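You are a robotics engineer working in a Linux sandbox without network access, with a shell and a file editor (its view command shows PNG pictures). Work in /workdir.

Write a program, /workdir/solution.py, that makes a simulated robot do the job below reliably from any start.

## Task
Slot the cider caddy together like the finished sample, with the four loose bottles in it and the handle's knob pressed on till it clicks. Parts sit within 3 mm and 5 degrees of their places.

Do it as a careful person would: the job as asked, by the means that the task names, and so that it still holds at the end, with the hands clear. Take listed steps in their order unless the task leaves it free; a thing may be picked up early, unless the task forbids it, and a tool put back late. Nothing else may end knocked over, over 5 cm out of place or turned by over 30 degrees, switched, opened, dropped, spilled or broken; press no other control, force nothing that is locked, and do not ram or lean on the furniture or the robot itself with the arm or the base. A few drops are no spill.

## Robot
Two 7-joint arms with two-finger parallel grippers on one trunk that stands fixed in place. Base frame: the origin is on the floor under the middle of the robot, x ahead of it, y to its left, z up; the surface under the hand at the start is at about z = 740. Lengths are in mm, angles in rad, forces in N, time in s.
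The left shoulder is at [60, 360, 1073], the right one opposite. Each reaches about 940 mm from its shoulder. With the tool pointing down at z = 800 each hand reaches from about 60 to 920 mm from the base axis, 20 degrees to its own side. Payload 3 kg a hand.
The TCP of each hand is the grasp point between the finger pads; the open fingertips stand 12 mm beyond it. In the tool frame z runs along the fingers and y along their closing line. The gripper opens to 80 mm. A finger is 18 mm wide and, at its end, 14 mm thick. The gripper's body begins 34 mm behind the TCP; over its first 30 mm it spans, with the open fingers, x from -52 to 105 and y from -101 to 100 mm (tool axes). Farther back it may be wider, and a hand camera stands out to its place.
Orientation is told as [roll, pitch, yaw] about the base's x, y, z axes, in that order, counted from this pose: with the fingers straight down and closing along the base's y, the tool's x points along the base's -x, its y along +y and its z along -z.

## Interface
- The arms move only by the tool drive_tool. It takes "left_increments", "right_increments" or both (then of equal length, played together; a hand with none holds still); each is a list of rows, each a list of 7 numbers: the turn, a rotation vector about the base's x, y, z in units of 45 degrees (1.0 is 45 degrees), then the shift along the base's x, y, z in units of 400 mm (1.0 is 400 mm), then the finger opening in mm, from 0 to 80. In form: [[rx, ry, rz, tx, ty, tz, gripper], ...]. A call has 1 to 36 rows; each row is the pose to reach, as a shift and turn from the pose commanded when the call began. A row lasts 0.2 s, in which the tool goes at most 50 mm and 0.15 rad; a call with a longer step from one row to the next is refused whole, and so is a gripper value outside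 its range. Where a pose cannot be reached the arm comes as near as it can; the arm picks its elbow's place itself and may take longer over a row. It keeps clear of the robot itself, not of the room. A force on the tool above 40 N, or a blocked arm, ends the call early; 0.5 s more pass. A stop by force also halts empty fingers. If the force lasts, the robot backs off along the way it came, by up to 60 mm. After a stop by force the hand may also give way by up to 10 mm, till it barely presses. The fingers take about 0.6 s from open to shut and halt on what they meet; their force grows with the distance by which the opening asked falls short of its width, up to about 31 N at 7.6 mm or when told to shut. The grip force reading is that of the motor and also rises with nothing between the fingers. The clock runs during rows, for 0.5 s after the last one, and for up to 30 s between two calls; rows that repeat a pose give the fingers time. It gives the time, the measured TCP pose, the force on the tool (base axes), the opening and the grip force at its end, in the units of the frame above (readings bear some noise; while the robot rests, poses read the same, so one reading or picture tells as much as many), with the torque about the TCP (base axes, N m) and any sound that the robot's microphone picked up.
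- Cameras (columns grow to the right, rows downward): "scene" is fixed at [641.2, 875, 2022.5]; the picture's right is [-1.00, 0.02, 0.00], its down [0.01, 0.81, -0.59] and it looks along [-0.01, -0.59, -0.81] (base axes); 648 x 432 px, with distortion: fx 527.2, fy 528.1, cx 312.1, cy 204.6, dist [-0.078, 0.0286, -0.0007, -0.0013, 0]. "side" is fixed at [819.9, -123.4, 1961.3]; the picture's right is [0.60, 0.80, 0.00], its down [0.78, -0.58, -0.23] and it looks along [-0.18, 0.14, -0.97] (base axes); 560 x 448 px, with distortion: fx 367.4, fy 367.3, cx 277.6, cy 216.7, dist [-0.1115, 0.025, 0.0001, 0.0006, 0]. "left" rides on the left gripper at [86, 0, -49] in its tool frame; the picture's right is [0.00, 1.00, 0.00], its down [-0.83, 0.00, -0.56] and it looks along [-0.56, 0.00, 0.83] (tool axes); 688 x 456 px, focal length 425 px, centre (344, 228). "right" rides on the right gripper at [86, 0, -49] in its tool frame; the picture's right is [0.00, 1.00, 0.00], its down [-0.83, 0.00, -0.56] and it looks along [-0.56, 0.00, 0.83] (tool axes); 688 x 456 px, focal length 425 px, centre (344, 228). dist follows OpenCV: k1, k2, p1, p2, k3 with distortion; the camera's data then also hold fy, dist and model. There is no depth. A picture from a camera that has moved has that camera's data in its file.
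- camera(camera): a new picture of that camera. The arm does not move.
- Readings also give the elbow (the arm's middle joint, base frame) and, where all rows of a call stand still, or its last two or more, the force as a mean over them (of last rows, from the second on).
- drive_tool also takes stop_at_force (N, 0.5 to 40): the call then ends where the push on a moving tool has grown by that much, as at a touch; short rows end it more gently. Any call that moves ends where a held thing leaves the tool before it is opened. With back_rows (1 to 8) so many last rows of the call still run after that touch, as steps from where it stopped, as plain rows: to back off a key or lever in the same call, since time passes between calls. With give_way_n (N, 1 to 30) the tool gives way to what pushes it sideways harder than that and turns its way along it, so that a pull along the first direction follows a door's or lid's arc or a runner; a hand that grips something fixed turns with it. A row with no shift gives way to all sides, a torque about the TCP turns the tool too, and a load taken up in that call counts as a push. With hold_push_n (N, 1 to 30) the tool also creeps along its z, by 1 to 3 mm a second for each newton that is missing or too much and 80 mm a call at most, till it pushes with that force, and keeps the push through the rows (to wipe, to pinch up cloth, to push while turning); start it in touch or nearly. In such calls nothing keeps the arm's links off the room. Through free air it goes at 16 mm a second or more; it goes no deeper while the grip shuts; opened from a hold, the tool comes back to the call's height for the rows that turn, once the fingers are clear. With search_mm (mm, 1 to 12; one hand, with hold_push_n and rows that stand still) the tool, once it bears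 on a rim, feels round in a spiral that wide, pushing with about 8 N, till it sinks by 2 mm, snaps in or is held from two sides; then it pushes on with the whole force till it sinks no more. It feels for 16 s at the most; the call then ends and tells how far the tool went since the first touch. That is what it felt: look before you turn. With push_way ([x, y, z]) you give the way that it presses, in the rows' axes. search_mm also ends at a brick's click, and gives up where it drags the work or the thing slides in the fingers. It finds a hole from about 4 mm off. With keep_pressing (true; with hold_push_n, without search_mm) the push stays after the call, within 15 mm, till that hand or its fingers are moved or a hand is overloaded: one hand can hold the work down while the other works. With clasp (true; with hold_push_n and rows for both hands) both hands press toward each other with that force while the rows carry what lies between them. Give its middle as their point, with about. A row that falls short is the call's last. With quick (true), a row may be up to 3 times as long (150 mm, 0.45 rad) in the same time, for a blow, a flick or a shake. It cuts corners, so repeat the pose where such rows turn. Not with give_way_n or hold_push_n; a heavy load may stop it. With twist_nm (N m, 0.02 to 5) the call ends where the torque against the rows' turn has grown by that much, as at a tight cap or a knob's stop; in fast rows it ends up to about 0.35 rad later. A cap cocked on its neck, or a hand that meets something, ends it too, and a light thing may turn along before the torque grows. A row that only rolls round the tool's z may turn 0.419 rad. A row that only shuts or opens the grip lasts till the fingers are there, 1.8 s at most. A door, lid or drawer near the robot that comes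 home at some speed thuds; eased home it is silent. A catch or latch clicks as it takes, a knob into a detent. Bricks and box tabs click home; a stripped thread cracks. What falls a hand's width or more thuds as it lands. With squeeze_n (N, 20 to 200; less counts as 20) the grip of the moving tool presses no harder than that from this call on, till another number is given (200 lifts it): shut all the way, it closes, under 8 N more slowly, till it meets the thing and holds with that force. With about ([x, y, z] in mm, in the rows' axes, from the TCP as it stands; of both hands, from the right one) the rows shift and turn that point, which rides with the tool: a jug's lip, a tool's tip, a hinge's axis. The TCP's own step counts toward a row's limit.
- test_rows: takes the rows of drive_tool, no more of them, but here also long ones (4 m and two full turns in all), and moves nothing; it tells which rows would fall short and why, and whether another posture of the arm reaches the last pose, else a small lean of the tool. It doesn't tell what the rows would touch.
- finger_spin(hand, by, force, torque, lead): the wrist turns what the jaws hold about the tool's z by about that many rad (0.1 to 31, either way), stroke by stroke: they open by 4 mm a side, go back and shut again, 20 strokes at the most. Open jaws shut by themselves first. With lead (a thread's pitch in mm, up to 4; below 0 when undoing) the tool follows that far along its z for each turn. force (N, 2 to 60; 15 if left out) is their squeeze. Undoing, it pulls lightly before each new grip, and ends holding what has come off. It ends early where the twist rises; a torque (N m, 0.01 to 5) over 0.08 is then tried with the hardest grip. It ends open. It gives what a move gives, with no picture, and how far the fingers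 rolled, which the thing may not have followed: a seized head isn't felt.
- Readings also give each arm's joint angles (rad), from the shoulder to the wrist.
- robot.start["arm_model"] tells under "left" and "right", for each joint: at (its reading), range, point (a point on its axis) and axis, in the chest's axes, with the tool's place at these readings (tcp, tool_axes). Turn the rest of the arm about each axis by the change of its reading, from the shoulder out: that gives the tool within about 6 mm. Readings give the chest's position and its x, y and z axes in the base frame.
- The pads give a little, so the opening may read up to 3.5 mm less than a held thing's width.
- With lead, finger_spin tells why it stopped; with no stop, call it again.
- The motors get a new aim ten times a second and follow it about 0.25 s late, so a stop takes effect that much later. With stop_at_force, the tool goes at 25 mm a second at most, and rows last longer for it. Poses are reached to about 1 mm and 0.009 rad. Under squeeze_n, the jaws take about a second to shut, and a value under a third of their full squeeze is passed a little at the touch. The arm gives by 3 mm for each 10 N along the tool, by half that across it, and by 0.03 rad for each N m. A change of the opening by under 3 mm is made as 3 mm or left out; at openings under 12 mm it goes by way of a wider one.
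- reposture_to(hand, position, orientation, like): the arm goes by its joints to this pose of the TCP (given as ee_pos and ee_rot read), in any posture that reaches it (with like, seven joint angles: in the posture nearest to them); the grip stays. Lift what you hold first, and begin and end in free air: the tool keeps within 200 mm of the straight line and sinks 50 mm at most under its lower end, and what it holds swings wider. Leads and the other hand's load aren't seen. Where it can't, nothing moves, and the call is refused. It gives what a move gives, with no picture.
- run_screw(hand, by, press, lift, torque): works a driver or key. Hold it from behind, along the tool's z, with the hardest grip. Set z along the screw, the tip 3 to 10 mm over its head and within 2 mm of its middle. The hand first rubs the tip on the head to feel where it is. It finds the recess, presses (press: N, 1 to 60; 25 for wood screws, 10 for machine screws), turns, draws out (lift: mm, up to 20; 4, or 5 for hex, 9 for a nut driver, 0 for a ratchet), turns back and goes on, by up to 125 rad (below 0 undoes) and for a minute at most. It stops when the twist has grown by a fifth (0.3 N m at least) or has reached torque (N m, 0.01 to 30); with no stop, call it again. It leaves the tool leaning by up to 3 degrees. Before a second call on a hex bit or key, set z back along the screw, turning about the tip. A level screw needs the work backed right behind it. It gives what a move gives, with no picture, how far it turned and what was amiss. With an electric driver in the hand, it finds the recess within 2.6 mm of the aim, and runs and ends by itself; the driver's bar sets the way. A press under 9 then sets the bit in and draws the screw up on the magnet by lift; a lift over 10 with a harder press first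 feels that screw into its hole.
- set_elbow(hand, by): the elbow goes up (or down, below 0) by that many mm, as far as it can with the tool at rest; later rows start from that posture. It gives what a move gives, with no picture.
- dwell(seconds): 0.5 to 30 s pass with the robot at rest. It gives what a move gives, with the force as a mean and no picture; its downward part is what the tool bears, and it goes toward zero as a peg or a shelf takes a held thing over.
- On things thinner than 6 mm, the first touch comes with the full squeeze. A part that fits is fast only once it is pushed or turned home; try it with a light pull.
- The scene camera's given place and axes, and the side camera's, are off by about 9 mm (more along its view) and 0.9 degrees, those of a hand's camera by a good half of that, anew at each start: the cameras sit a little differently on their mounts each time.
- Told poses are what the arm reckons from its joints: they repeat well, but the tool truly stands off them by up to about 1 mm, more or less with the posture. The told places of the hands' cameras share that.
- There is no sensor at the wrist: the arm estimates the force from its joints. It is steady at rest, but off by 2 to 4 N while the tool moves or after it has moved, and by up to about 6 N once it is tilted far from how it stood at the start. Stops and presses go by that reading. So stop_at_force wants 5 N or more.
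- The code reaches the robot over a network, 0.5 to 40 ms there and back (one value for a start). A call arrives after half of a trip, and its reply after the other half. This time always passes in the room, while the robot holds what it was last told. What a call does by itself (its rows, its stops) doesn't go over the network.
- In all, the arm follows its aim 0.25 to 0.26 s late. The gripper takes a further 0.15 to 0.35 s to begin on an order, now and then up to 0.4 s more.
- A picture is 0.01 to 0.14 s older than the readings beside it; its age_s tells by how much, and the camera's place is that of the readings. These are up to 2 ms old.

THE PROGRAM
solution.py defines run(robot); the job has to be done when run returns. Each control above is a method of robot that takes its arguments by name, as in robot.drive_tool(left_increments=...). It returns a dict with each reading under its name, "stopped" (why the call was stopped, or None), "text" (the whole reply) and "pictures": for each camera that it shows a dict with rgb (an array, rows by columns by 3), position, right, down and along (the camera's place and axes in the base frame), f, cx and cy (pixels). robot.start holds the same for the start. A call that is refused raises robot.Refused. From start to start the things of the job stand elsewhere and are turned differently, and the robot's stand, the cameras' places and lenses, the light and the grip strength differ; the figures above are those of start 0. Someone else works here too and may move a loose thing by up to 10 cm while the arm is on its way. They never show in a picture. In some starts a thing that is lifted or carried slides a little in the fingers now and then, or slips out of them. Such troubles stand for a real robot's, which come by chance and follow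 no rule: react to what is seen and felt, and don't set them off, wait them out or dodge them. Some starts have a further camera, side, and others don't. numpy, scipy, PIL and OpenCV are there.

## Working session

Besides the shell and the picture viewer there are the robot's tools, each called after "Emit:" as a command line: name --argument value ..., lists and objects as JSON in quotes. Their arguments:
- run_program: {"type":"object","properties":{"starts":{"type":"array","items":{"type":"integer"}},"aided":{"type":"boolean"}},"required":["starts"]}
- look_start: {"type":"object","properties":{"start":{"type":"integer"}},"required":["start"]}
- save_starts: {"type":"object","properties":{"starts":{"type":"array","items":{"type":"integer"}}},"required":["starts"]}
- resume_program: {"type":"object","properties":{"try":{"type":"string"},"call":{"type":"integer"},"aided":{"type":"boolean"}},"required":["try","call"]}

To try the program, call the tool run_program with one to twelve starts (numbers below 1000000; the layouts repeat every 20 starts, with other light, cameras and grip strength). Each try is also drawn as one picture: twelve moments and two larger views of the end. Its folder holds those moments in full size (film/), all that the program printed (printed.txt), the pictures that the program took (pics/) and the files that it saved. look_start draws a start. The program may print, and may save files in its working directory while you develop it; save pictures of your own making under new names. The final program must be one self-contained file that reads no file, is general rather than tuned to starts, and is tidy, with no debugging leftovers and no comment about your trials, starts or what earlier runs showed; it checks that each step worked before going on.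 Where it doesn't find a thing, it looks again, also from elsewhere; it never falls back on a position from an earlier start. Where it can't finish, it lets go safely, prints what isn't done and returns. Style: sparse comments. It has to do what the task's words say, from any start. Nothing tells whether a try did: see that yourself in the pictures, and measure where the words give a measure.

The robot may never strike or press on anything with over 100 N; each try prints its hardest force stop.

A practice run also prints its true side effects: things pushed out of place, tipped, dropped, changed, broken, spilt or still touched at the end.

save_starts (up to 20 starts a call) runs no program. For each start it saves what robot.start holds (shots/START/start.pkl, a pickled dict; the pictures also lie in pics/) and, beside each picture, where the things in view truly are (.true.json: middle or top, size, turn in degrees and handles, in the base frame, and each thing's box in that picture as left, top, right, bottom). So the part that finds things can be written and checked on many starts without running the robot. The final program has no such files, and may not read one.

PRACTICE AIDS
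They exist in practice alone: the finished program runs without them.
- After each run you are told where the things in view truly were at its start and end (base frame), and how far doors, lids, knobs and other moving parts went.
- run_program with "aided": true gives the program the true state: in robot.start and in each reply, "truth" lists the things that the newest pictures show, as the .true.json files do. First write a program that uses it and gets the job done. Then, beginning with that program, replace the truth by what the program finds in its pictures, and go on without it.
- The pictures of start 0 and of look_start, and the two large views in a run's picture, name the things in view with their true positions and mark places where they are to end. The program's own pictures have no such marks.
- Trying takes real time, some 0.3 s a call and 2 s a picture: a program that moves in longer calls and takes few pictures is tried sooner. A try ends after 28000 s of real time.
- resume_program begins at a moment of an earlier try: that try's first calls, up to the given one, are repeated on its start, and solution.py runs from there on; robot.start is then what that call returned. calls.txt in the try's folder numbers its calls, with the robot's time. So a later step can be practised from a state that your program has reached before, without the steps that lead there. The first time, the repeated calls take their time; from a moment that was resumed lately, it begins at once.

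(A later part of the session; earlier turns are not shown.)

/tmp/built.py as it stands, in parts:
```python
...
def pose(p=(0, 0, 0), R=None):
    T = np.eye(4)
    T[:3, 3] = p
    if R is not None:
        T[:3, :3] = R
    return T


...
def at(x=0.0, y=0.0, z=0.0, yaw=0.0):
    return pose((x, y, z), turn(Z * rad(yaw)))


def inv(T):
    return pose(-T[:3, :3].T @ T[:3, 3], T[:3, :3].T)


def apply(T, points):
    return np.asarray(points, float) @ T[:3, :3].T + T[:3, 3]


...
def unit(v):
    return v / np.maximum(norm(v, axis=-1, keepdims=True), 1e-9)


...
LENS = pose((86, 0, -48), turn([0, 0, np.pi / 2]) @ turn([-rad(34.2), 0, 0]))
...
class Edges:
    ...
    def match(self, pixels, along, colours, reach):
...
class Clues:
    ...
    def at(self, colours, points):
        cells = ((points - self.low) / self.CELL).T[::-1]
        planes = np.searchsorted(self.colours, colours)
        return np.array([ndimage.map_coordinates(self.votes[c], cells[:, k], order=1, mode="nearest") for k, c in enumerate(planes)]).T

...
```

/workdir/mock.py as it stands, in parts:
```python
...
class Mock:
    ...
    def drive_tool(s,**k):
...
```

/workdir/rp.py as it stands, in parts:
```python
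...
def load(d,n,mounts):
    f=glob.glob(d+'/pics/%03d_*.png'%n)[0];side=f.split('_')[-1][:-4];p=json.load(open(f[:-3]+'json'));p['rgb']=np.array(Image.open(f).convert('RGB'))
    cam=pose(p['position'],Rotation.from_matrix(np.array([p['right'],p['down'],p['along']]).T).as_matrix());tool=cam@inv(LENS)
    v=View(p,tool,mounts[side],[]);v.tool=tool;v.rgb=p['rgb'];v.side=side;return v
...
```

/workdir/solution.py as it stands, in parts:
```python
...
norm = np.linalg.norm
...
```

```bash
cd /workdir && cat > v_base.py <<'EOF'
import numpy as np
def run(robot):
    u,n=np.array([.963,-.269,0]),np.array([.269,.963,0]);Z=np.array([0,0,1.])
    S=dict(p=np.zeros(3))
    def go(a,b,c,w,k=1):
        t=a*u+b*n+c*Z;d=t-S['p'];S['p']=t
        k=max(k,int(np.linalg.norm(d)/8)+1)
        r=robot.drive_tool(right_increments=[[0,0,0,*(d*min(j,k)/k/400).tolist(),w] for j in range(1,k+2)])
        robot.camera(camera='left');q=robot.camera(camera='right')
        e=min((t for t in q['truth'] if t['name']=='caddy end'),key=lambda t:t['centre'][1])
        f=[t for t in q['truth'] if t['name']=='caddy floor']
        print((a,b,c,w),'width',r['right_width'],'end off %.1f up %.0f tilt %d'%((np.array(e['centre'])-[603,-80,841])@n,e['centre'][2]-841,e['tilt']),[(t['centre'],t['tilt']) for t in f],flush=True)
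    for s in STEPS: go(*s)
EOF
(cat v_base.py; echo "STEPS=[(0,0,0,50),(0,0,10,50),(0,0,40,50)]") > solution.py
```

```text
(no output)
```

Emit:
resume_program --try "039_start123" --call 280 --aided true

```text
start 123: the program ran to its end; ended at 481 s after 9 calls; force stops 0; side effects: none; picture: runs/042_start123/film.png
truly, at the start (base frame, mm): caddy floor middle [514.0, -79.0, 754.0], turned 8.0 degrees; caddy divider middle [647.0, 212.0, 778.0], turned -33.0 degrees; caddy divider middle [660.0, -211.0, 778.0], turned 2.0 degrees; caddy end middle [707.0, 304.0, 849.0], turned -33.0 degrees; locking peg middle [574.0, 51.0, 766.0], turned -7.0 degrees; caddy rail middle [677.0, 258.0, 773.0], turned -33.0 degrees; caddy end middle [663.0, -321.0, 849.0], turned 2.0 degrees; locking peg middle [449.0, -380.0, 766.0], turned -131.0 degrees; caddy rail middle [661.0, -266.0, 773.0], turned 2.0 degrees; pear cider bottle middle [743.0, 450.0, 806.0], turned 154.0 degrees; pear cider bottle middle [509.0, 381.0, 806.0], turned 147.0 degrees; pear cider bottle middle [727.0, -406.0, 806.0], turned -161.0 degrees; pear cider bottle middle [573.0, -420.0, 806.0], turned -114.0 degrees; caddy handle middle [485.0, 117.0, 764.0], turned 14.0 degrees; handle knob middle [666.0, -517.0, 751.0], turned 42.0 degrees; key holder middle [500.0, -240.0, 755.0], turned -90.0 degrees
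truly, at the end (base frame, mm): caddy floor middle [622.0, -10.0, 754.0], turned 74.0 degrees; caddy divider middle [621.0, -12.0, 798.0], turned -105.0 degrees; caddy divider middle [622.0, -12.0, 798.0], turned -15.0 degrees; caddy end middle [642.0, 59.0, 841.0], turned -16.0 degrees; caddy rail middle [677.0, 258.0, 773.0], turned -33.0 degrees; caddy end middle [602.0, -84.0, 841.0], turned -16.0 degrees; locking peg middle [449.0, -380.0, 766.0], turned -131.0 degrees; caddy rail middle [661.0, -266.0, 773.0], turned 2.0 degrees; pear cider bottle middle [743.0, 450.0, 806.0], turned 154.0 degrees; pear cider bottle middle [509.0, 381.0, 806.0], turned 147.0 degrees; pear cider bottle middle [727.0, -406.0, 806.0], turned -161.0 degrees; pear cider bottle middle [573.0, -420.0, 806.0], turned -114.0 degrees; caddy handle middle [485.0, 117.0, 764.0], turned 14.0 degrees; handle knob middle [666.0, -517.0, 751.0], turned 42.0 degrees; key holder middle [500.0, -240.0, 755.0], turned -90.0 degrees; grooved holder middle [661.0, -266.0, 754.0], turned -88.0 degrees
(0, 0, 0, 50) width 49.6 end off -5.1 up 0 tilt 1 [([622.0, -10.0, 754.0], 0)]
(0, 0, 10, 50) width 49.6 end off -4.1 up 0 tilt 0 [([622.0, -10.0, 754.0], 0)]
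(0, 0, 40, 50) width 49.6 end off -4.1 up 0 tilt 0 [([622.0, -10.0, 754.0], 0)]
```

```bash
cd /workdir && (cat v_base.py; echo "STEPS=[(0,0,0,24),(0,0,10,24),(0,0,0,24),(0,0,0,0),(0,0,0,24),(0,0,10,24),(0,0,0,24),(0,0,-2,24),(0,0,-2,50),(0,0,10,50)]") > solution.py
```

```text
(no output)
```

Emit:
resume_program --try "039_start123" --call 280 --aided true

```text
start 123: the program ran to its end; ended at 489 s after 30 calls; force stops 0; side effects: none; picture: runs/043_start123/film.png
truly, at the start (base frame, mm): caddy floor middle [514.0, -79.0, 754.0], turned 8.0 degrees; caddy divider middle [647.0, 212.0, 778.0], turned -33.0 degrees; caddy divider middle [660.0, -211.0, 778.0], turned 2.0 degrees; caddy end middle [707.0, 304.0, 849.0], turned -33.0 degrees; locking peg middle [574.0, 51.0, 766.0], turned -7.0 degrees; caddy rail middle [677.0, 258.0, 773.0], turned -33.0 degrees; caddy end middle [663.0, -321.0, 849.0], turned 2.0 degrees; locking peg middle [449.0, -380.0, 766.0], turned -131.0 degrees; caddy rail middle [661.0, -266.0, 773.0], turned 2.0 degrees; pear cider bottle middle [743.0, 450.0, 806.0], turned 154.0 degrees; pear cider bottle middle [509.0, 381.0, 806.0], turned 147.0 degrees; pear cider bottle middle [727.0, -406.0, 806.0], turned -161.0 degrees; pear cider bottle middle [573.0, -420.0, 806.0], turned -114.0 degrees; caddy handle middle [485.0, 117.0, 764.0], turned 14.0 degrees; handle knob middle [666.0, -517.0, 751.0], turned 42.0 degrees; key holder middle [500.0, -240.0, 755.0], turned -90.0 degrees
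truly, at the end (base frame, mm): caddy floor middle [622.0, -11.0, 754.0], turned 75.0 degrees; caddy divider middle [622.0, -12.0, 798.0], turned -105.0 degrees; caddy divider middle [622.0, -12.0, 798.0], turned -15.0 degrees; caddy end middle [642.0, 59.0, 841.0], turned -16.0 degrees; caddy rail middle [677.0, 258.0, 773.0], turned -33.0 degrees; caddy end middle [603.0, -81.0, 841.0], turned -15.0 degrees; locking peg middle [449.0, -380.0, 766.0], turned -131.0 degrees; caddy rail middle [661.0, -266.0, 773.0], turned 2.0 degrees; pear cider bottle middle [743.0, 450.0, 806.0], turned 154.0 degrees; pear cider bottle middle [509.0, 381.0, 806.0], turned 147.0 degrees; pear cider bottle middle [727.0, -406.0, 806.0], turned -161.0 degrees; pear cider bottle middle [573.0, -420.0, 806.0], turned -114.0 degrees; caddy handle middle [485.0, 117.0, 764.0], turned 14.0 degrees; handle knob middle [666.0, -517.0, 751.0], turned 42.0 degrees; key holder middle [500.0, -240.0, 755.0], turned -90.0 degrees; grooved holder middle [661.0, -266.0, 754.0], turned -88.0 degrees
(0, 0, 0, 24) width 23.7 end off -6.3 up 0 tilt 1 [([622.0, -11.0, 754.0], 0)]
(0, 0, 10, 24) width 23.7 end off -7.0 up 9 tilt 2 [([622.0, -12.0, 758.0], 3)]
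(0, 0, 0, 24) width 23.7 end off -7.3 up 0 tilt 2 [([622.0, -12.0, 754.0], 0)]
(0, 0, 0, 0) width 11.8 end off 0.0 up 0 tilt 1 [([622.0, -11.0, 754.0], 0)]
(0, 0, 0, 24) width 23.7 end off 0.0 up 0 tilt 0 [([622.0, -11.0, 754.0], 0)]
(0, 0, 10, 24) width 23.7 end off -1.0 up 0 tilt 0 [([622.0, -11.0, 754.0], 0)]
(0, 0, 0, 24) width 23.7 end off -1.0 up 0 tilt 0 [([622.0, -11.0, 754.0], 0)]
(0, 0, -2, 24) width 23.7 end off -1.0 up 0 tilt 0 [([622.0, -11.0, 754.0], 0)]
(0, 0, -2, 50) width 50.0 end off -1.0 up 0 tilt 0 [([622.0, -11.0, 754.0], 0)]
(0, 0, 10, 50) width 50.0 end off -1.0 up 0 tilt 0 [([622.0, -11.0, 754.0], 0)]
```

```bash
cd /workdir && cp final_038.py solution.py; sed -n 1,243p src/c_vision.py
```

```text
# ---------------------------------------------------------------- seeing

class Thing:
    def __init__(self, shape, T):
        self.shape, self.T = shape, T

    @property
    def name(self):
        return self.shape.name

    @property
    def p(self):
        return self.T[:3, 3]

    @property
    def middle(self):
        return apply(self.T, self.shape.middle)

    @property
    def hull(self):
        return apply(self.T, self.shape.hull)

    @property
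    def lowest(self):
        return self.hull[:, 2].min()

    def distance(self, points):
        return self.shape.distance(apply(inv(self.T), points))


def restore_poses(poses):
    for thing, T in poses.items():
        thing.T = T


def fingers(shape, tool, width):
    return [Thing(shape, tool @ at(yaw=yaw) @ at(y=width / 2)) for yaw in (0, 180)]


class Mount:
    """How a camera truly sits against its told place."""

    def __init__(self):
        self.T = np.eye(4)


class Eye:
    """A hand's camera with the tool at some pose; hands are the parts of the robot that it may see."""

    def __init__(self, tool, mount, hands):
        self.told, self.mount, self.slack, self.hands = tool @ LENS, mount, np.eye(4), hands
        self.f, self.centre, self.size = np.array([425.0, 425.0]), np.array([343.5, 227.5]), np.array([688, 456])

    @property
    def T(self):
        return self.told @ self.mount.T @ self.slack

    def project(self, points):
        q = apply(inv(self.T), points)
        return q[..., :2] / np.maximum(q[..., 2:], 1.0) * self.f + self.centre

    def rays(self, pixels):
        flat = (np.asarray(pixels, float) - self.centre) / self.f
        return np.concatenate([flat, np.ones_like(flat[..., :1])], -1) @ self.T[:3, :3].T

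    def inside(self, pixels, rim=2):
        return np.all((pixels > rim) & (pixels < self.size - 1 - rim), -1)

    def faces(self, thing):
        q = apply(inv(self.T), thing.middle)
        return np.all(np.abs(q[:2]) < (q[2] + 2 * thing.shape.radius) * self.size / 2 / self.f + thing.shape.radius)

    def cover(self, things, grow=0):
        """The pixels that these things take up."""
        mask = np.zeros(self.size[::-1], np.uint8)
        for thing in things:
            corners = apply(thing.T, thing.shape.corners)
            pixels = self.project(corners)
            if ((corners - self.T[:3, 3]) @ self.T[:3, 2]).min() > 10 and self.inside(pixels, -100).any():
                for patch in np.split(np.round(pixels).astype(np.int32), thing.shape.cuts):
                    cv2.fillPoly(mask, [patch], 1)
        return cv2.dilate(mask, np.ones((2 * grow + 1, 2 * grow + 1), np.uint8)) > 0

    def first(self, points, things, short=1.0):
        """For each point the index of the nearest thing in front of it (or -1), and the share of the way to it."""
        eye = self.T[:3, 3]
        best, index = np.ones(len(points)), np.full(len(points), -1)
        length = norm(points - eye, axis=1)
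        ways = (points - eye) / length[:, None]
        for k, thing in enumerate(things):
            to = thing.middle - eye
            near = np.flatnonzero((norm(np.cross(ways, to), axis=1) < thing.shape.radius) & (ways @ to - thing.shape.radius < length))
            if len(near):
                back = inv(thing.T)
                t = thing.shape.entry(apply(back, eye), apply(back, points[near]), short)
                closer = t < best[near]
                best[near[closer]], index[near[closer]] = t[closer], k
        return index, best


class View(Eye):
    def __init__(self, picture, tool, mount, hands):
        axes = Rotation.from_matrix(np.array([picture["right"], picture["down"], picture["along"]]).T).as_matrix()
        super().__init__(pose(tool[:3, 3], axes @ LENS[:3, :3].T), mount, hands)
        smooth = cv2.GaussianBlur(picture["rgb"].astype(np.float32), (0, 0), 0.6)
        self.smooth = (smooth * 256).astype(np.uint16)
        self.classes = [(layer * 255).astype(np.uint8) for layer in np.moveaxis(classify(smooth), -1, 0)]
        self.f = np.array([picture["f"], picture.get("fy", picture["f"])])
        self.centre = np.array([picture["cx"], picture["cy"]]) - 0.5
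        self.size = np.array(smooth.shape[1::-1])

    def shade(self, colour):
        return self.classes[colour] / np.float32(255)


def sample(image, pixels):
    flat = pixels.reshape(-1, 2).astype(np.float32)
    padded = np.resize(flat, (-(-len(flat) // 256), 256, 2))
    values = cv2.remap(image, padded, None, cv2.INTER_LINEAR, borderMode=cv2.BORDER_REPLICATE)
    return values.reshape(padded.size // 2, -1)[:len(flat)].reshape(*pixels.shape[:-1], -1)


class Edges:
    """The edge points of a thing that a view should show, and where the picture has them."""

    def __init__(self, view, thing, others, reach):
        shape, self.view, self.thing = thing.shape, view, thing
        eye = apply(inv(thing.T), view.T[:3, 3])
        ways = unit(eye - shape.points)
        face1, face2 = np.sum(ways * shape.n1, 1), np.sum(ways * shape.n2, 1)
        rim = (face1 > 0) != (face2 > 0)
        world = apply(thing.T, shape.points)
        pixels = view.project(world)
        ahead = (world - view.T[:3, 3]) @ view.T[:3, 2] > 30
        index = np.flatnonzero((rim | (shape.crease & (np.minimum(face1, face2) > 0.1))) & ahead & view.inside(pixels, 4))
        if len(index):
            lifted = shape.points[index] + 0.4 * unit(shape.n1[index] + shape.n2[index])
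            index = index[view.first(apply(thing.T, lifted), [thing] + others + view.hands)[0] < 0]
        along = view.project(apply(thing.T, shape.points[index] + 0.5 * shape.tangents[index])) - pixels[index]
        keep = norm(along, axis=1) > 0.1
        index, along = index[keep], unit(along[keep])
        self.index, self.points, self.count = index, shape.points[index], len(index)
        self.rim = rim[index]
        if not self.count:
            self.normals, self.targets, self.weights = np.zeros((0, 2)), np.zeros((0, 2)), np.zeros(0)
            return
        pixels, normals = pixels[index], along[:, ::-1] * [1, -1]
        outward = view.project(apply(thing.T, self.points + 0.5 * (shape.n1 + shape.n2)[index])) - pixels
        normals *= np.where(np.sum(outward * normals, 1) < 0, -1, 1)[:, None]
        self.normals = normals
        self.match(pixels, along, shape.colours[index], reach)

    def match(self, pixels, along, colours, reach):
        offsets = np.arange(-reach - 3, reach + 3.1, 0.5)
        line = pixels[:, None] + offsets[:, None] * self.normals[:, None]
        profile = np.mean([sample(self.view.smooth, line + k * along[:, None]) for k in (-1.5, 0, 1.5)], 0) / 256
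        rows = np.arange(self.count)
        own = sum(sample(self.view.classes[c], line)[..., 0] / 255 * (colours == c)[:, None] for c in set(colours))
        slope = norm(profile[:, 2:] - profile[:, :-2], axis=2)
        level = np.sqrt(profile[:, 6:-6].mean(2) / 128 + 0.15)
        left, here, right = slope[:, 4:-6], slope[:, 5:-5], slope[:, 6:-4]
        inner, outer = np.maximum(own[:, 1:-11], own[:, 3:-9]), own[:, 11:-1]
        likely = np.where(self.rim[:, None], (self.thing.shape.sheen + inner) * (1.3 - outer), 0.03 + np.minimum(inner, outer))
        strength = np.minimum(here / level, 25) * likely * ((here >= left) & (here > right))
        offsets = offsets[6:-6]
        pick = np.argmax(strength * np.exp(-0.5 * (offsets / (0.7 * reach)) ** 2), 1)
        a, b, c = left[rows, pick], here[rows, pick], right[rows, pick]
        offset = offsets[pick] + 0.25 * np.clip((a - c) / np.minimum(a - 2 * b + c, -1e-6), -1, 1)
        self.targets = pixels + offset[:, None] * self.normals
        self.weights = np.clip((strength[rows, pick] - 2.0) / 8, 0, 1) * np.where(self.rim, 1.0, 0.5)

    def residuals(self):
        return np.sum((self.view.project(apply(self.thing.T, self.points)) - self.targets) * self.normals, 1)

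    def slopes(self):
        """How the residuals change with a step of the thing and with a step of the camera."""
        to_camera = inv(self.view.T) @ self.thing.T
        q = apply(to_camera, self.points)
        n = self.normals * self.view.f
        g = np.c_[n, -np.sum(n * q[:, :2], 1) / q[:, 2]] / q[:, 2:]
        local = g @ to_camera[:3, :3]
        return np.c_[local, np.cross(self.points, local)], -np.c_[g, np.cross(q, g)]


def spread(shift, tilt=None, z=None, yaw=None):
    degrees = [tilt, tilt, tilt if yaw is None else yaw]
    return np.r_[shift, shift, shift if z is None else z, rad(degrees)]


def carried(A):
    """Turns a small step of a frame into the step of a frame that stands at A in it."""
    R = A[:3, :3].T
    return np.block([[R, -R @ np.cross(np.eye(3), A[:3, 3])], [np.zeros((3, 3)), R]])


def fit(free, views, others=(), reaches=(8, 5, 3, 2), groups=(), mounts=(), slack=None):
    """Moves the things in free (thing: spread of its pose) till their edges lie on those of the views.

    A group (things, frame, spread) also moves as one; slack (view: spread) lets single pictures shift.
    Returns for each thing the share of its outline that was found and the number of outline points.
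    """
    spreads = {**free, **{mount: spread(6, 0.6, 9) for mount in mounts}, **(slack or {}), **{k: g[2] for k, g in enumerate(groups)}}
    for view in slack or ():
        view.slack = np.eye(4)
    place = {owner: slice(6 * k, 6 * k + 6) for k, owner in enumerate(spreads)}
    stiffness = np.concatenate(list(spreads.values())) ** -2.0
    total = np.zeros(len(stiffness))
    links = {thing: [(thing, np.eye(6))] + [(k, carried(inv(frame) @ thing.T))
                                            for k, (members, frame, _) in enumerate(groups) if thing in members] for thing in free}
    scene = list(free) + [o for o in others if o not in free]
    for reach in reaches:
        sets = [Edges(view, thing, [o for o in scene if o is not thing], reach) for view in views for thing in free if view.faces(thing)]
        sets = [e for e in sets if e.count]
        for scale in (0.5 * reach, 0.3 * reach, max(0.15 * reach, 0.5)):
            H, b = np.diag(stiffness), stiffness * total
            for e in sets:
                r = e.residuals()
                w = e.weights / (1 + (r / scale) ** 2) ** 2 / max(scale, 1.0) ** 2 * min(1.0, 100 / e.count)
                by_thing, by_camera = e.slopes()
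                parts = [(place[owner], by_thing @ A) for owner, A in links[e.thing]]
                parts += [(place[owner], by_camera) for owner in (e.view.mount, e.view) if owner in place]
                for i, Ji in parts:
                    b[i] += Ji.T @ (w * r)
                    for j, Jj in parts:
                        H[i, j] += Ji.T @ (w[:, None] * Jj)
            step = -np.linalg.solve(H, b)
            total += step
            for k, (members, frame, _) in enumerate(groups):
                change = nudged(frame, step[place[k]]) @ inv(frame)
                for thing in members:
                    thing.T = trued(change @ thing.T)
            for owner in (*free, *mounts):
                owner.T = nudged(owner.T, step[place[owner]])
            for view in slack or ():
                view.slack = nudged(view.slack, step[place[view]])
    quality = {}
    for thing in free:
        found = [((np.abs(e.residuals()) < 1.2) & (e.weights > 0.1))[e.rim] for e in sets if e.thing is thing]
        found = np.concatenate(found) if found else np.zeros(0)
        quality[thing] = (found.mean() if len(found) else 0.0, len(found))
    return quality
```

```bash
cd /workdir && cat > bot2.py <<'EOF'
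# where the TCP stood (told) at each bottle's last look, against where the bottle truly ended
from rp import *
import re
def tool_of(f):
    p=json.load(open(f));cam=pose(p['position'],Rotation.from_matrix(np.array([p['right'],p['down'],p['along']]).T).as_matrix());return cam@inv(LENS)
rows=[]
for run in (27,31,39):
  for line in open('ends/%03d.txt'%run):
    if ':' not in line: continue
    st,txt=line.split(':',1)
    items=[(n.split()[-1],np.array(eval(c)),float(a)) for n,c,a in re.findall(r'([a-z ]+?) middle (\[[^\]]*\]), turned (-?[\d.]+)',txt)]
    f=[i for i in items if i[0]=='floor'][0];ends=[i[1] for i in items if i[0]=='end'];rails=[i[1] for i in items if i[0]=='rail']
    d=ends[0]-ends[1];e=rails[0]-rails[1];a1=np.degrees(np.arctan2(d[1],d[0]));a2=np.degrees(np.arctan2(e[1],e[0]))
    yaw=f[2]+(((a1-f[2]+45)%90-45)+((a2-f[2]+45)%90-45))/3
    c=np.mean([f[1]]+ends+rails,0);F=at(c[0],c[1],740,yaw)
    fs=sorted(glob.glob('runs/%03d_start%s/pics/*.json'%(run,st)),key=lambda f:int(re.findall(r'(\d+)_\w+\.json',f)[0]))
    tools=[(f,inv(F)@tool_of(f)) for f in fs if 'left' in f or 'right' in f]
    for n,p,_ in items:
        if n!='bottle': continue
        b=apply(inv(F),p);nom=np.sign(b[:2])*34.8
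        hits=[(f,T) for f,T in tools if norm(apply(T,4*Z)[:2]-b[:2])<9 and 144<apply(T,4*Z)[2]<162]
        if not hits: print(st,'none');continue
        fn,T=hits[-1];pad=apply(T,4*Z);x=unit(np.cross(T[:3,1],Z)*[1,1,0])[:2];x*=np.sign(x@T[:2,0]);y=T[:2,1]
        err=b[:2]-nom;r=b[:2]-pad[:2];q=pad[:2]-nom
        rows.append([err@x,err@y,q@x,q@y,r@x,r@y])
        print(st,fn.split('/')[-1][:-5].ljust(10),len(hits),'pitch %3.0f'%np.degrees(np.arctan2(T[2,0],-T[2,2])),'z %.1f'%pad[2],'err(tool xy) %+.1f %+.1f | pad-nom %+.1f %+.1f | bottle-pad %+.1f %+.1f'%tuple(rows[-1]),'*'*int(norm(err)>1.9))
R=np.array(rows);print(R.mean(0),R.std(0));print(np.corrcoef(R.T))
EOF
python3 bot2.py
```

```text
100 562_left   1 pitch   0 z 149.8 err(tool xy) -0.6 +1.8 | pad-nom -0.9 +1.9 | bottle-pad +0.3 -0.1 
100 745_left   3 pitch  -0 z 150.0 err(tool xy) -1.6 -1.5 | pad-nom -1.6 -0.2 | bottle-pad +0.0 -1.4 *
100 630_right  1 pitch  -0 z 150.3 err(tool xy) +0.4 +0.4 | pad-nom +1.1 +0.5 | bottle-pad -0.7 -0.0 
100 789_right  3 pitch  15 z 149.9 err(tool xy) +1.5 +0.5 | pad-nom +1.5 -0.3 | bottle-pad -0.0 +0.9 
101 587_left   1 pitch  15 z 150.2 err(tool xy) +0.2 +0.7 | pad-nom +1.5 +0.6 | bottle-pad -1.4 +0.1 
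101 551_left   1 pitch  -0 z 150.3 err(tool xy) -0.7 -0.2 | pad-nom +1.2 +0.4 | bottle-pad -1.9 -0.6 
101 660_right  1 pitch  25 z 150.9 err(tool xy) +0.7 -0.1 | pad-nom -0.7 -1.3 | bottle-pad +1.4 +1.2 
101 693_right  1 pitch  15 z 149.6 err(tool xy) -0.2 -0.4 | pad-nom -1.7 -0.9 | bottle-pad +1.5 +0.5 
102 522_left   1 pitch  25 z 150.3 err(tool xy) +1.2 +0.2 | pad-nom -0.8 +0.0 | bottle-pad +2.0 +0.2 
102 556_left   1 pitch  15 z 151.2 err(tool xy) -1.3 +0.6 | pad-nom -0.4 +0.2 | bottle-pad -0.9 +0.4 
102 631_right  1 pitch   0 z 149.5 err(tool xy) -0.1 +1.3 | pad-nom +0.1 +2.0 | bottle-pad -0.2 -0.7 
102 671_right  3 pitch  -0 z 150.6 err(tool xy) -0.1 -0.8 | pad-nom +0.5 +1.3 | bottle-pad -0.5 -2.1 
103 542_left   1 pitch   0 z 149.7 err(tool xy) -1.2 -0.7 | pad-nom -0.1 -1.4 | bottle-pad -1.2 +0.7 
103 573_left   1 pitch  15 z 150.7 err(tool xy) -0.6 -1.0 | pad-nom +0.1 -1.9 | bottle-pad -0.8 +1.0 
103 610_right  1 pitch  -0 z 150.0 err(tool xy) -1.1 +0.9 | pad-nom -2.9 +0.9 | bottle-pad +1.8 +0.1 
103 646_right  1 pitch  -0 z 149.4 err(tool xy) -0.0 +0.9 | pad-nom -0.8 +1.8 | bottle-pad +0.8 -0.9 
104 641_left   1 pitch  15 z 150.3 err(tool xy) +0.1 +0.7 | pad-nom +0.4 -0.8 | bottle-pad -0.4 +1.5 
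104 603_left   1 pitch  -0 z 149.7 err(tool xy) -0.5 -0.9 | pad-nom -0.9 -0.5 | bottle-pad +0.3 -0.4 
104 673_right  1 pitch  -0 z 150.4 err(tool xy) -0.4 +0.6 | pad-nom -0.8 +2.2 | bottle-pad +0.4 -1.5 
104 707_right  1 pitch  15 z 149.6 err(tool xy) +0.5 -0.8 | pad-nom -0.3 +1.3 | bottle-pad +0.8 -2.1 
105 564_left   1 pitch   0 z 149.6 err(tool xy) -1.5 -0.0 | pad-nom -0.4 +0.0 | bottle-pad -1.2 -0.1 
105 599_left   1 pitch  15 z 149.6 err(tool xy) +1.2 +0.1 | pad-nom +0.7 +0.2 | bottle-pad +0.5 -0.1 
105 634_right  1 pitch  -0 z 149.9 err(tool xy) -0.6 -0.4 | pad-nom +0.2 +0.4 | bottle-pad -0.8 -0.8 
105 668_right  1 pitch  15 z 150.2 err(tool xy) +1.9 +1.7 | pad-nom +0.6 +1.0 | bottle-pad +1.3 +0.6 *
106 792_right  5 pitch  -0 z 150.3 err(tool xy) +0.8 +0.4 | pad-nom -0.6 -1.8 | bottle-pad +1.3 +2.2 
106 575_left   1 pitch  -0 z 151.1 err(tool xy) -1.4 +0.2 | pad-nom -0.0 +0.2 | bottle-pad -1.3 +0.0 
106 639_left   3 pitch   1 z 150.4 err(tool xy) -0.5 -0.5 | pad-nom -0.0 +0.5 | bottle-pad -0.5 -1.0 
106 670_right  1 pitch   0 z 150.3 err(tool xy) +0.3 -0.3 | pad-nom +0.2 -1.7 | bottle-pad +0.1 +1.4 
107 541_left   1 pitch   0 z 150.3 err(tool xy) -1.1 -0.6 | pad-nom -0.6 -1.6 | bottle-pad -0.5 +0.9 
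107 575_left   1 pitch  15 z 150.2 err(tool xy) +1.9 -2.1 | pad-nom +0.7 -0.6 | bottle-pad +1.1 -1.5 *
107 610_right  1 pitch  -0 z 150.0 err(tool xy) +0.3 -0.2 | pad-nom +0.8 -0.3 | bottle-pad -0.5 +0.1 
107 643_right  1 pitch  15 z 149.8 err(tool xy) +0.5 +1.2 | pad-nom +0.7 +0.0 | bottle-pad -0.2 +1.2 
108 643_left   1 pitch  25 z 150.8 err(tool xy) +0.4 -0.8 | pad-nom -0.4 +0.5 | bottle-pad +0.8 -1.3 
108 609_left   1 pitch   0 z 150.3 err(tool xy) -0.6 +0.6 | pad-nom +0.6 +0.5 | bottle-pad -1.2 +0.1 
108 677_right  1 pitch   0 z 150.9 err(tool xy) -1.0 -0.9 | pad-nom -1.1 -0.2 | bottle-pad +0.0 -0.7 
108 804_left   1 pitch   0 z 152.3 err(tool xy) -0.6 +1.9 | pad-nom -0.0 +0.8 | bottle-pad -0.5 +1.1 *
109 556_left   1 pitch  25 z 150.0 err(tool xy) +1.3 -1.4 | pad-nom -0.9 -1.4 | bottle-pad +2.2 +0.0 
109 522_left   1 pitch   0 z 150.1 err(tool xy) -0.7 +0.1 | pad-nom -1.8 -1.4 | bottle-pad +1.0 +1.5 
109 594_right  1 pitch  15 z 150.7 err(tool xy) +1.3 -1.0 | pad-nom +0.9 -0.4 | bottle-pad +0.4 -0.6 
109 627_right  1 pitch   0 z 150.3 err(tool xy) -1.0 +0.2 | pad-nom +1.1 -0.1 | bottle-pad -2.1 +0.3 
110 647_left   1 pitch  -0 z 149.8 err(tool xy) -0.8 +0.5 | pad-nom -1.0 +0.6 | bottle-pad +0.1 -0.2 
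110 679_left   1 pitch  15 z 148.8 err(tool xy) -1.2 -0.8 | pad-nom -0.9 -0.6 | bottle-pad -0.3 -0.2 
110 747_right  1 pitch  -0 z 150.3 err(tool xy) -1.8 -0.1 | pad-nom +1.4 -0.5 | bottle-pad -3.2 +0.3 
110 712_right  1 pitch   0 z 151.1 err(tool xy) +0.2 -1.8 | pad-nom +1.2 -0.8 | bottle-pad -1.0 -0.9 
111 820_left   1 pitch  -0 z 146.0 err(tool xy) -0.5 +1.1 | pad-nom -1.9 +0.1 | bottle-pad +1.4 +1.0 
111 855_left   2 pitch   0 z 145.9 err(tool xy) +0.3 -0.9 | pad-nom -1.9 +1.4 | bottle-pad +2.2 -2.3 
111 929_right  1 pitch  -0 z 147.7 err(tool xy) -0.9 +0.2 | pad-nom +2.7 +0.4 | bottle-pad -3.6 -0.2 
111 892_right  1 pitch  -0 z 147.4 err(tool xy) -0.7 -1.0 | pad-nom +2.7 -1.2 | bottle-pad -3.4 +0.2 
118 605_left   1 pitch   0 z 150.0 err(tool xy) -0.4 +0.7 | pad-nom -0.4 +0.8 | bottle-pad -0.0 -0.1 
118 640_left   1 pitch  15 z 150.6 err(tool xy) -0.3 -1.1 | pad-nom -1.1 +0.7 | bottle-pad +0.8 -1.8 
118 708_right  1 pitch   0 z 148.9 err(tool xy) +0.0 +0.0 | pad-nom +0.2 +1.0 | bottle-pad -0.2 -1.0 
118 676_right  1 pitch  -0 z 150.1 err(tool xy) +0.2 -0.6 | pad-nom +0.1 +0.3 | bottle-pad +0.1 -0.8 
119 483_left   1 pitch  26 z 150.6 err(tool xy) +0.9 -0.4 | pad-nom -1.2 +0.2 | bottle-pad +2.1 -0.7 
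119 451_left   1 pitch   0 z 150.0 err(tool xy) -0.7 +0.7 | pad-nom +0.8 +0.6 | bottle-pad -1.6 +0.1 
119 518_right  2 pitch  -0 z 150.5 err(tool xy) -0.9 -0.3 | pad-nom -1.6 -0.4 | bottle-pad +0.6 +0.1 
119 552_right  1 pitch   0 z 150.3 err(tool xy) +0.5 +0.6 | pad-nom -0.8 +0.4 | bottle-pad +1.3 +0.2 
120 712_left   3 pitch   0 z 149.6 err(tool xy) -1.1 +1.7 | pad-nom -0.5 +0.5 | bottle-pad -0.6 +1.2 *
120 600_left   1 pitch   0 z 149.7 err(tool xy) -1.3 -0.2 | pad-nom -1.6 -1.5 | bottle-pad +0.4 +1.3 
120 753_right  3 pitch  -0 z 149.8 err(tool xy) -1.5 -0.5 | pad-nom -0.5 -0.7 | bottle-pad -1.0 +0.2 
120 670_right  1 pitch  15 z 150.8 err(tool xy) -0.3 +0.2 | pad-nom +0.2 +0.6 | bottle-pad -0.5 -0.5 
121 767_left   1 pitch -25 z 150.5 err(tool xy) -2.0 -0.5 | pad-nom -0.2 -0.2 | bottle-pad -1.8 -0.4 *
121 660_left   1 pitch  -1 z 150.5 err(tool xy) -0.0 +0.9 | pad-nom +0.4 +0.9 | bottle-pad -0.4 +0.0 
121 731_right  1 pitch  15 z 150.9 err(tool xy) +2.4 -1.5 | pad-nom -1.0 +0.5 | bottle-pad +3.3 -2.0 *
121 696_right  1 pitch -25 z 150.5 err(tool xy) -2.2 +0.2 | pad-nom -0.6 -0.1 | bottle-pad -1.6 +0.3 *
122 522_left   1 pitch   0 z 149.6 err(tool xy) -0.9 +2.1 | pad-nom -0.1 +1.6 | bottle-pad -0.8 +0.5 *
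122 558_left   1 pitch  15 z 149.6 err(tool xy) -0.2 -0.2 | pad-nom +0.4 +0.1 | bottle-pad -0.6 -0.4 
122 667_right  3 pitch  -0 z 150.4 err(tool xy) -1.6 +0.4 | pad-nom +0.8 -2.3 | bottle-pad -2.5 +2.7 
122 591_right  1 pitch   0 z 150.3 err(tool xy) +0.1 -2.1 | pad-nom +1.5 -2.4 | bottle-pad -1.4 +0.3 *
[-0.27 -0.04 -0.11  0.01 -0.16 -0.05] [0.97 0.93 1.07 1.03 1.34 1.01]
[[ 1.   -0.14  0.13  0.08  0.62 -0.21]
 [-0.14  1.   -0.03  0.47 -0.08  0.44]
 [ 0.13 -0.03  1.   -0.1  -0.7   0.08]
 [ 0.08  0.47 -0.1   1.    0.14 -0.58]
 [ 0.62 -0.08 -0.7   0.14  1.   -0.21]
 [-0.21  0.44  0.08 -0.58 -0.21  1.  ]]
```

```bash
cd /workdir && python3 bot2.py > /tmp/b.txt; python3 - <<'EOF'
import re,numpy as np
R=[]
for l in open('/tmp/b.txt'):
    m=re.match(r'(\d+) \d+_(\w+)\s+(\d) pitch\s+(\S+) z (\S+) err\(tool xy\) (\S+) (\S+) \| pad-nom (\S+) (\S+) \| bottle-pad (\S+) (\S+)',l)
    if m: R.append([m[2]=='left',*map(float,m.groups()[2:])])
R=np.array(R,float);s=np.sin(np.radians(R[:,2]))
for name,k in(('err x',4),('err y',5),('pad-nom x',6),('bottle-pad x',8)):
    A=np.c_[np.ones(len(R)),s];c,res,*_=np.linalg.lstsq(A,R[:,k],rcond=None);sd=np.sqrt(res[0]/(len(R)-2))
    print(name,c.round(2),'+-',(sd*np.sqrt(np.diag(np.linalg.inv(A.T@A)))).round(2),'sd',round(sd,2),'was',R[:,k].std().round(2))
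for p in(-25,0,15,25):
    m=abs(R[:,2]-p)<4;print(p,m.sum(),R[m,4:6].mean(0).round(2),R[m,4:6].std(0).round(2))
for a in(0,1): print(a,R[R[:,0]==a,4:6].mean(0))
e=np.c_[R[:,4]+0.6-3.7*s,R[:,5]];print(np.sort(np.hypot(*e.T))[-6:],np.sort(np.hypot(*R[:,4:6].T))[-6:])
EOF
sed -n 1,165p src/f_bench.py; grep -n "def twins" -A22 src/*.py | head -60
```

```text
err x [-0.57  3.67] +- [0.1  0.55] sd 0.76 was 0.97
err y [ 0.04 -0.83] +- [0.13 0.67] sd 0.93 was 0.93
pad-nom x [-0.11 -0.07] +- [0.15 0.78] sd 1.08 was 1.07
bottle-pad x [-0.47  3.72] +- [0.16 0.87] sd 1.21 was 1.35
-25 2 [-2.1  -0.15] [0.1  0.35]
0 44 [-0.57  0.08] [0.64 0.93]
15 17 [ 0.44 -0.19] [1.07 0.99]
25 5 [ 0.9 -0.5] [0.33 0.56]
0 [-0.08484848 -0.09393939]
1 [-0.42285714  0.02285714]
[1.96977156 2.12132034 2.21359436 2.29540928 2.53402315 2.60555249] [2.19317122 2.2090722  2.28473193 2.54950976 2.83019434 2.83196045]


# ---------------------------------------------------------------- the table and what stands on it

ASSEMBLED = (
    [(FLOOR, at())] + [(END, at(s * END_X, 0, 0, 90)) for s in (1, -1)] + [(RAIL, at(0, s * RAIL_Y, RAIL_Z)) for s in (1, -1)]
    + [(LOWER, at(z=BOARD_TOP)), (UPPER, at(z=BOARD_TOP, yaw=90))] + [(PEG, at(s * PEG_X, 0, 3, 90)) for s in (1, -1)]
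    + [(BOTTLE, at(s * CELL, t * CELL, BOARD_TOP)) for s in (1, -1) for t in (1, -1)]
    + [(HANDLE, at(END_X + 22, 0, HOLE_Z) @ spin(Y, -90)), (KNOB, at(-END_X - 6.1, 0, HOLE_Z) @ spin(Y, -90))])
STOPS = [((560, 450), 0, 75, 480), ((660, 430), 60, 58, 500), ((820, 470), 0, 55, 520), ((760, 430), -70, 62, 500),
         ((900, 220), -25, 62, 470), ((820, 60), -15, 55, 520), ((560, 60), 0, 75, 480), ((620, 0), -90, 55, 500),
         ((500, 250), -165, 66, 480)]
MORE_STOPS = [((520, 480), 110, 65, 470), ((640, 560), 30, 70, 470), ((880, 420), 15, 70, 430), ((760, 250), 0, 80, 450),
              ((540, 250), -60, 70, 460)]
FIXED = spread(0.01, 0.01)
SLACK = spread(0.5, 0.05)


def racked(divider):
    return [(RACK, at()), (divider, at(0, -55, 8)), (RAIL, at(z=8)), (END, at(0, 55, 8))]


def merit(quality, things):
    """The share of these things' outlines that was found; thin evidence counts for less."""
    return sum(quality[t][0] * quality[t][1] for t in things) / (sum(quality[t][1] for t in things) + 12)


class Bench:
    def __init__(self, robot):
        self.things = []
        self.arms = self.left, self.right = Arm(robot, "left", self.things), Arm(robot, "right", self.things)
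        self.left.other, self.right.other = self.right, self.left
        self.sample, self.outline = [], None

    def loose(self, shape):
        return [t for t in self.things if t.shape is shape and t not in self.sample]

    def tour(self, stops):
        views = []
        for arm in self.arms:
            arm.other.park()
            for (x, y), yaw, elevation, distance in stops:
                try:
                    arm.travel(viewpoint((x, y * arm.sign, TABLE), yaw * arm.sign, elevation, distance), 80)
                except NoWay:
                    continue
                views.append(arm.snap())
            arm.park()
        return views

    def best_match(self, templates, views, area=ROOM, count=3, but=()):
        """Searches for the templates; returns (merit, things) of the likeliest place."""
        known = [t for t in self.things if t not in but]
        places = [(score, template, T) for template in templates for score, T in search(template, views, known, area, count)]
        places.sort(key=lambda place: -place[0])
        best = 0.0, 0.0, []
        for score, template, T in places[:count]:
            if score < places[0][0] - 0.2:
                break
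            for yaw in (0, 90) if template.parts[0][0] is PEG else (0,):
                things = [Thing(shape, T @ at(yaw=yaw) @ local) for shape, local in template.parts]
                seen = [t for t in things if len(things) < 5 or t.shape in (END, RAIL)]
                quality = fit({t: template.play for t in seen}, views, known + things, (12, 7, 4, 2), [(things, T, RESTING)])
                if not any(a.shape is b.shape and norm(a.middle - b.middle) < 20 for a in things for b in known):
                    best = max(best, (merit(quality, seen) + score, merit(quality, seen), things), key=lambda b: b[0])
        return best[1:]

    def calibrate(self, views, reaches):
        things = [t for shape in (FLOOR, END, RAIL, HOLDER) for t in self.loose(shape)]
        free = {t: RESTING if t.shape in (FLOOR, HOLDER) else spread(3, 2, 0.5) for t in things}
        return fit(free, views, self.things, reaches, mounts=[arm.mount for arm in self.arms], slack={v: SLACK for v in views})

    def find_floor(self, views):
        """Finds the floor while the cameras' mounts are still unknown; returns how well it shows, and it."""
        for _, T in search(Template([(FLOOR, at())], lowest=20), views, []):
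            self.things.append(Thing(FLOOR, T))
            quality, floor = self.calibrate(views, (18, 12, 8, 5, 3, 2)), self.things.pop()
            if merit(quality, [floor]) > 0.5:
                return merit(quality, [floor]), [floor]
            for arm in self.arms:
                arm.mount.T = np.eye(4)
        return 0.0, []

    def survey(self):
        """Finds every part, and learns from them how the two cameras sit."""
        for arm in self.arms:
            arm.move(shifted(arm.T, Z * max(0, 1100 - arm.T[2, 3])))
        views, spare = self.tour(STOPS), [STOPS, MORE_STOPS]
        wanted = [("floor", None), ("sample", [Template(ASSEMBLED, lowest=40)])]
        wanted += [("rack", [Template(racked(divider), 360, 16, spread(1, 1.5, 0.3))]) for divider in (LOWER, UPPER)]
        wanted += [("peg holder", [Template([(HOLDER, at())], lowest=12)]),
                   ("handle", [Template([(REST, at()), (HANDLE, at(93.5, 0, 24) @ spin(Y, -90))], 360, 18, spread(2, 1, 2))])]
        wanted += [(shape.name, [standing(shape)]) for shape in (BOTTLE,) * 4 + (PEG, PEG, KNOB)]
        for name, templates in wanted:
            while True:
                share, things = self.best_match(templates, views) if templates else self.find_floor(views)
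                note("survey", name, round(share, 2))
                if share > 0.4 or not spare:
                    break
                views += self.tour(spare.pop())
            if share < 0.3:
                raise Trouble(f"the {name} was not found")
            self.things += things
            self.sample += things * (name == "sample")
        self.sort_dividers(views)
        self.outline = table_outline(views, self.things)
        for arm in self.arms:
            close = []
            for _ in range(3):
                close.append(self.glance(arm, self.loose(FLOOR), 230, unlike=close))
            views += close
            arm.park()
        self.calibrate(views, (4, 2, 2))

    def sort_dividers(self, views):
        """Tells the two dividers apart by where their slots open."""
        pair = self.loose(LOWER) + self.loose(UPPER)
        shares = []
        for divider in pair:
            trials = [Thing(shape, divider.T) for shape in (LOWER, UPPER)]
            others = [t for t in self.things if t is not divider]
            lower, upper = (fit({t: spread(1, 1)}, views, others, (2,))[t][0] for t in trials)
            shares.append(lower - upper)
        for divider, shape in zip(pair if shares[0] > shares[1] else pair[::-1], (LOWER, UPPER)):
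            divider.shape = shape

    def outlooks(self, arm, focus, distance, facing=None, unlike=(), keep_off=()):
        """Tool poses from which this arm's camera shows the things in focus well, the best first."""
        points = np.concatenate([apply(t.T, t.shape.hull[::max(1, len(t.shape.hull) // 24)]) for t in focus])
        target = (points.min(0) + points.max(0)) / 2
        poses = [viewpoint(target, yaw, elevation, distance * farther)
                 for yaw in range(-180, 180, 20) for elevation in (32, 46, 60, 76) for farther in (1, 1.3, 1.7)]
        q, cost = arm.chain.solve(poses)
        for k, T in enumerate(poses):
            eye = T @ LENS
            cost[k] += 1.5 * (norm(eye[:3, 3] - target) / distance - 1)
            cost[k] += gap(arm.T, T)[0] / 1000 + abs(arm.chain.twist(T) - arm.chain.twist(arm.T)) / 300
            cost[k] += sum(4 * ramp(eye[:3, 2] @ view.T[:3, 2], 0.4, 1) for view in unlike)
            cost[k] += 0 if facing is None else 2.5 * (1 - abs(eye[:3, 2] @ facing))
        things = [t for t in self.things if t is not arm.held]
        others = [t for t in things if t not in focus] + arm.other.body()[:3]
        good = []
        for k in np.argsort(cost)[:np.isfinite(cost).sum()]:
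            if len(good) > 2 and cost[k] > sorted(good)[2][0]:
                break
            eye = Eye(poses[k], arm.mount, fingers(BLIND, poses[k], 80))
            seen = np.mean(eye.inside(eye.project(points), 10) & (eye.first(points, others + eye.hands, 3)[0] < 0))
            if len(good) > 2 and cost[k] + 6 * (1 - seen) > sorted(good)[2][0]:
                continue
            if (seen > 0.3 and arm.room(poses[k], things, 80, q=q[k], limit=36) > 35 and arm.apart(poses[k], q[k], 80) > 50
                    and all(arm.apart(poses[k], q[k], 80, their=state) > 50 for state in keep_off)):
                good.append((cost[k] + 6 * (1 - seen), k))
        return [poses[k] for _, k in sorted(good)]

    def approach(self, arm, focus, distance, **wishes):
        for T in self.outlooks(arm, focus, distance, **wishes):
            try:
                return arm.travel(T, 80)
            except NoWay:
                continue
        raise NoWay(f"the {arm.side} camera cannot get a view of the {focus[0].name}")

    def glance(self, arm, focus, distance, **wishes):
        self.approach(arm, focus, distance, **wishes)
        return arm.snap()
src/d_search.py:99:def twins(shape):
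src/d_search.py-100-    """The turns that leave a part looking the same."""
src/d_search.py-101-    return [at(yaw=yaw) for yaw in range(0, 360, 15 if shape.round else 180)]
src/d_search.py-102-
src/d_search.py-103-
src/d_search.py-104-def nearest_twin(shape, T, like):
src/d_search.py-105-    """The same pose of a part, labelled so that it is turned as little as possible from like."""
src/d_search.py-106-    D = inv(T) @ like
src/d_search.py-107-    yaw = np.degrees(np.arctan2(D[1, 0] - D[0, 1], D[0, 0] + D[1, 1]))
src/d_search.py-108-    return T @ at(yaw=yaw if shape.round else 180 * round(yaw / 180))
src/d_search.py-109-
src/d_search.py-110-
src/d_search.py-111-def swing(a, b):
src/d_search.py-112-    """The least turn that takes the direction a to b."""
src/d_search.py-113-    axis = np.cross(unit(a), unit(b))
src/d_search.py-114-    return turn(unit(axis) * np.arctan2(norm(axis), unit(a) @ unit(b)))
src/d_search.py-115-
src/d_search.py-116-
src/d_search.py-117-def laid(shape, T, height=0.0):
src/d_search.py-118-    return shifted(T, Z * (height - apply(T, shape.points)[:, 2].min()))
src/d_search.py-119-
src/d_search.py-120-
src/d_search.py-121-def lies(shape):
```

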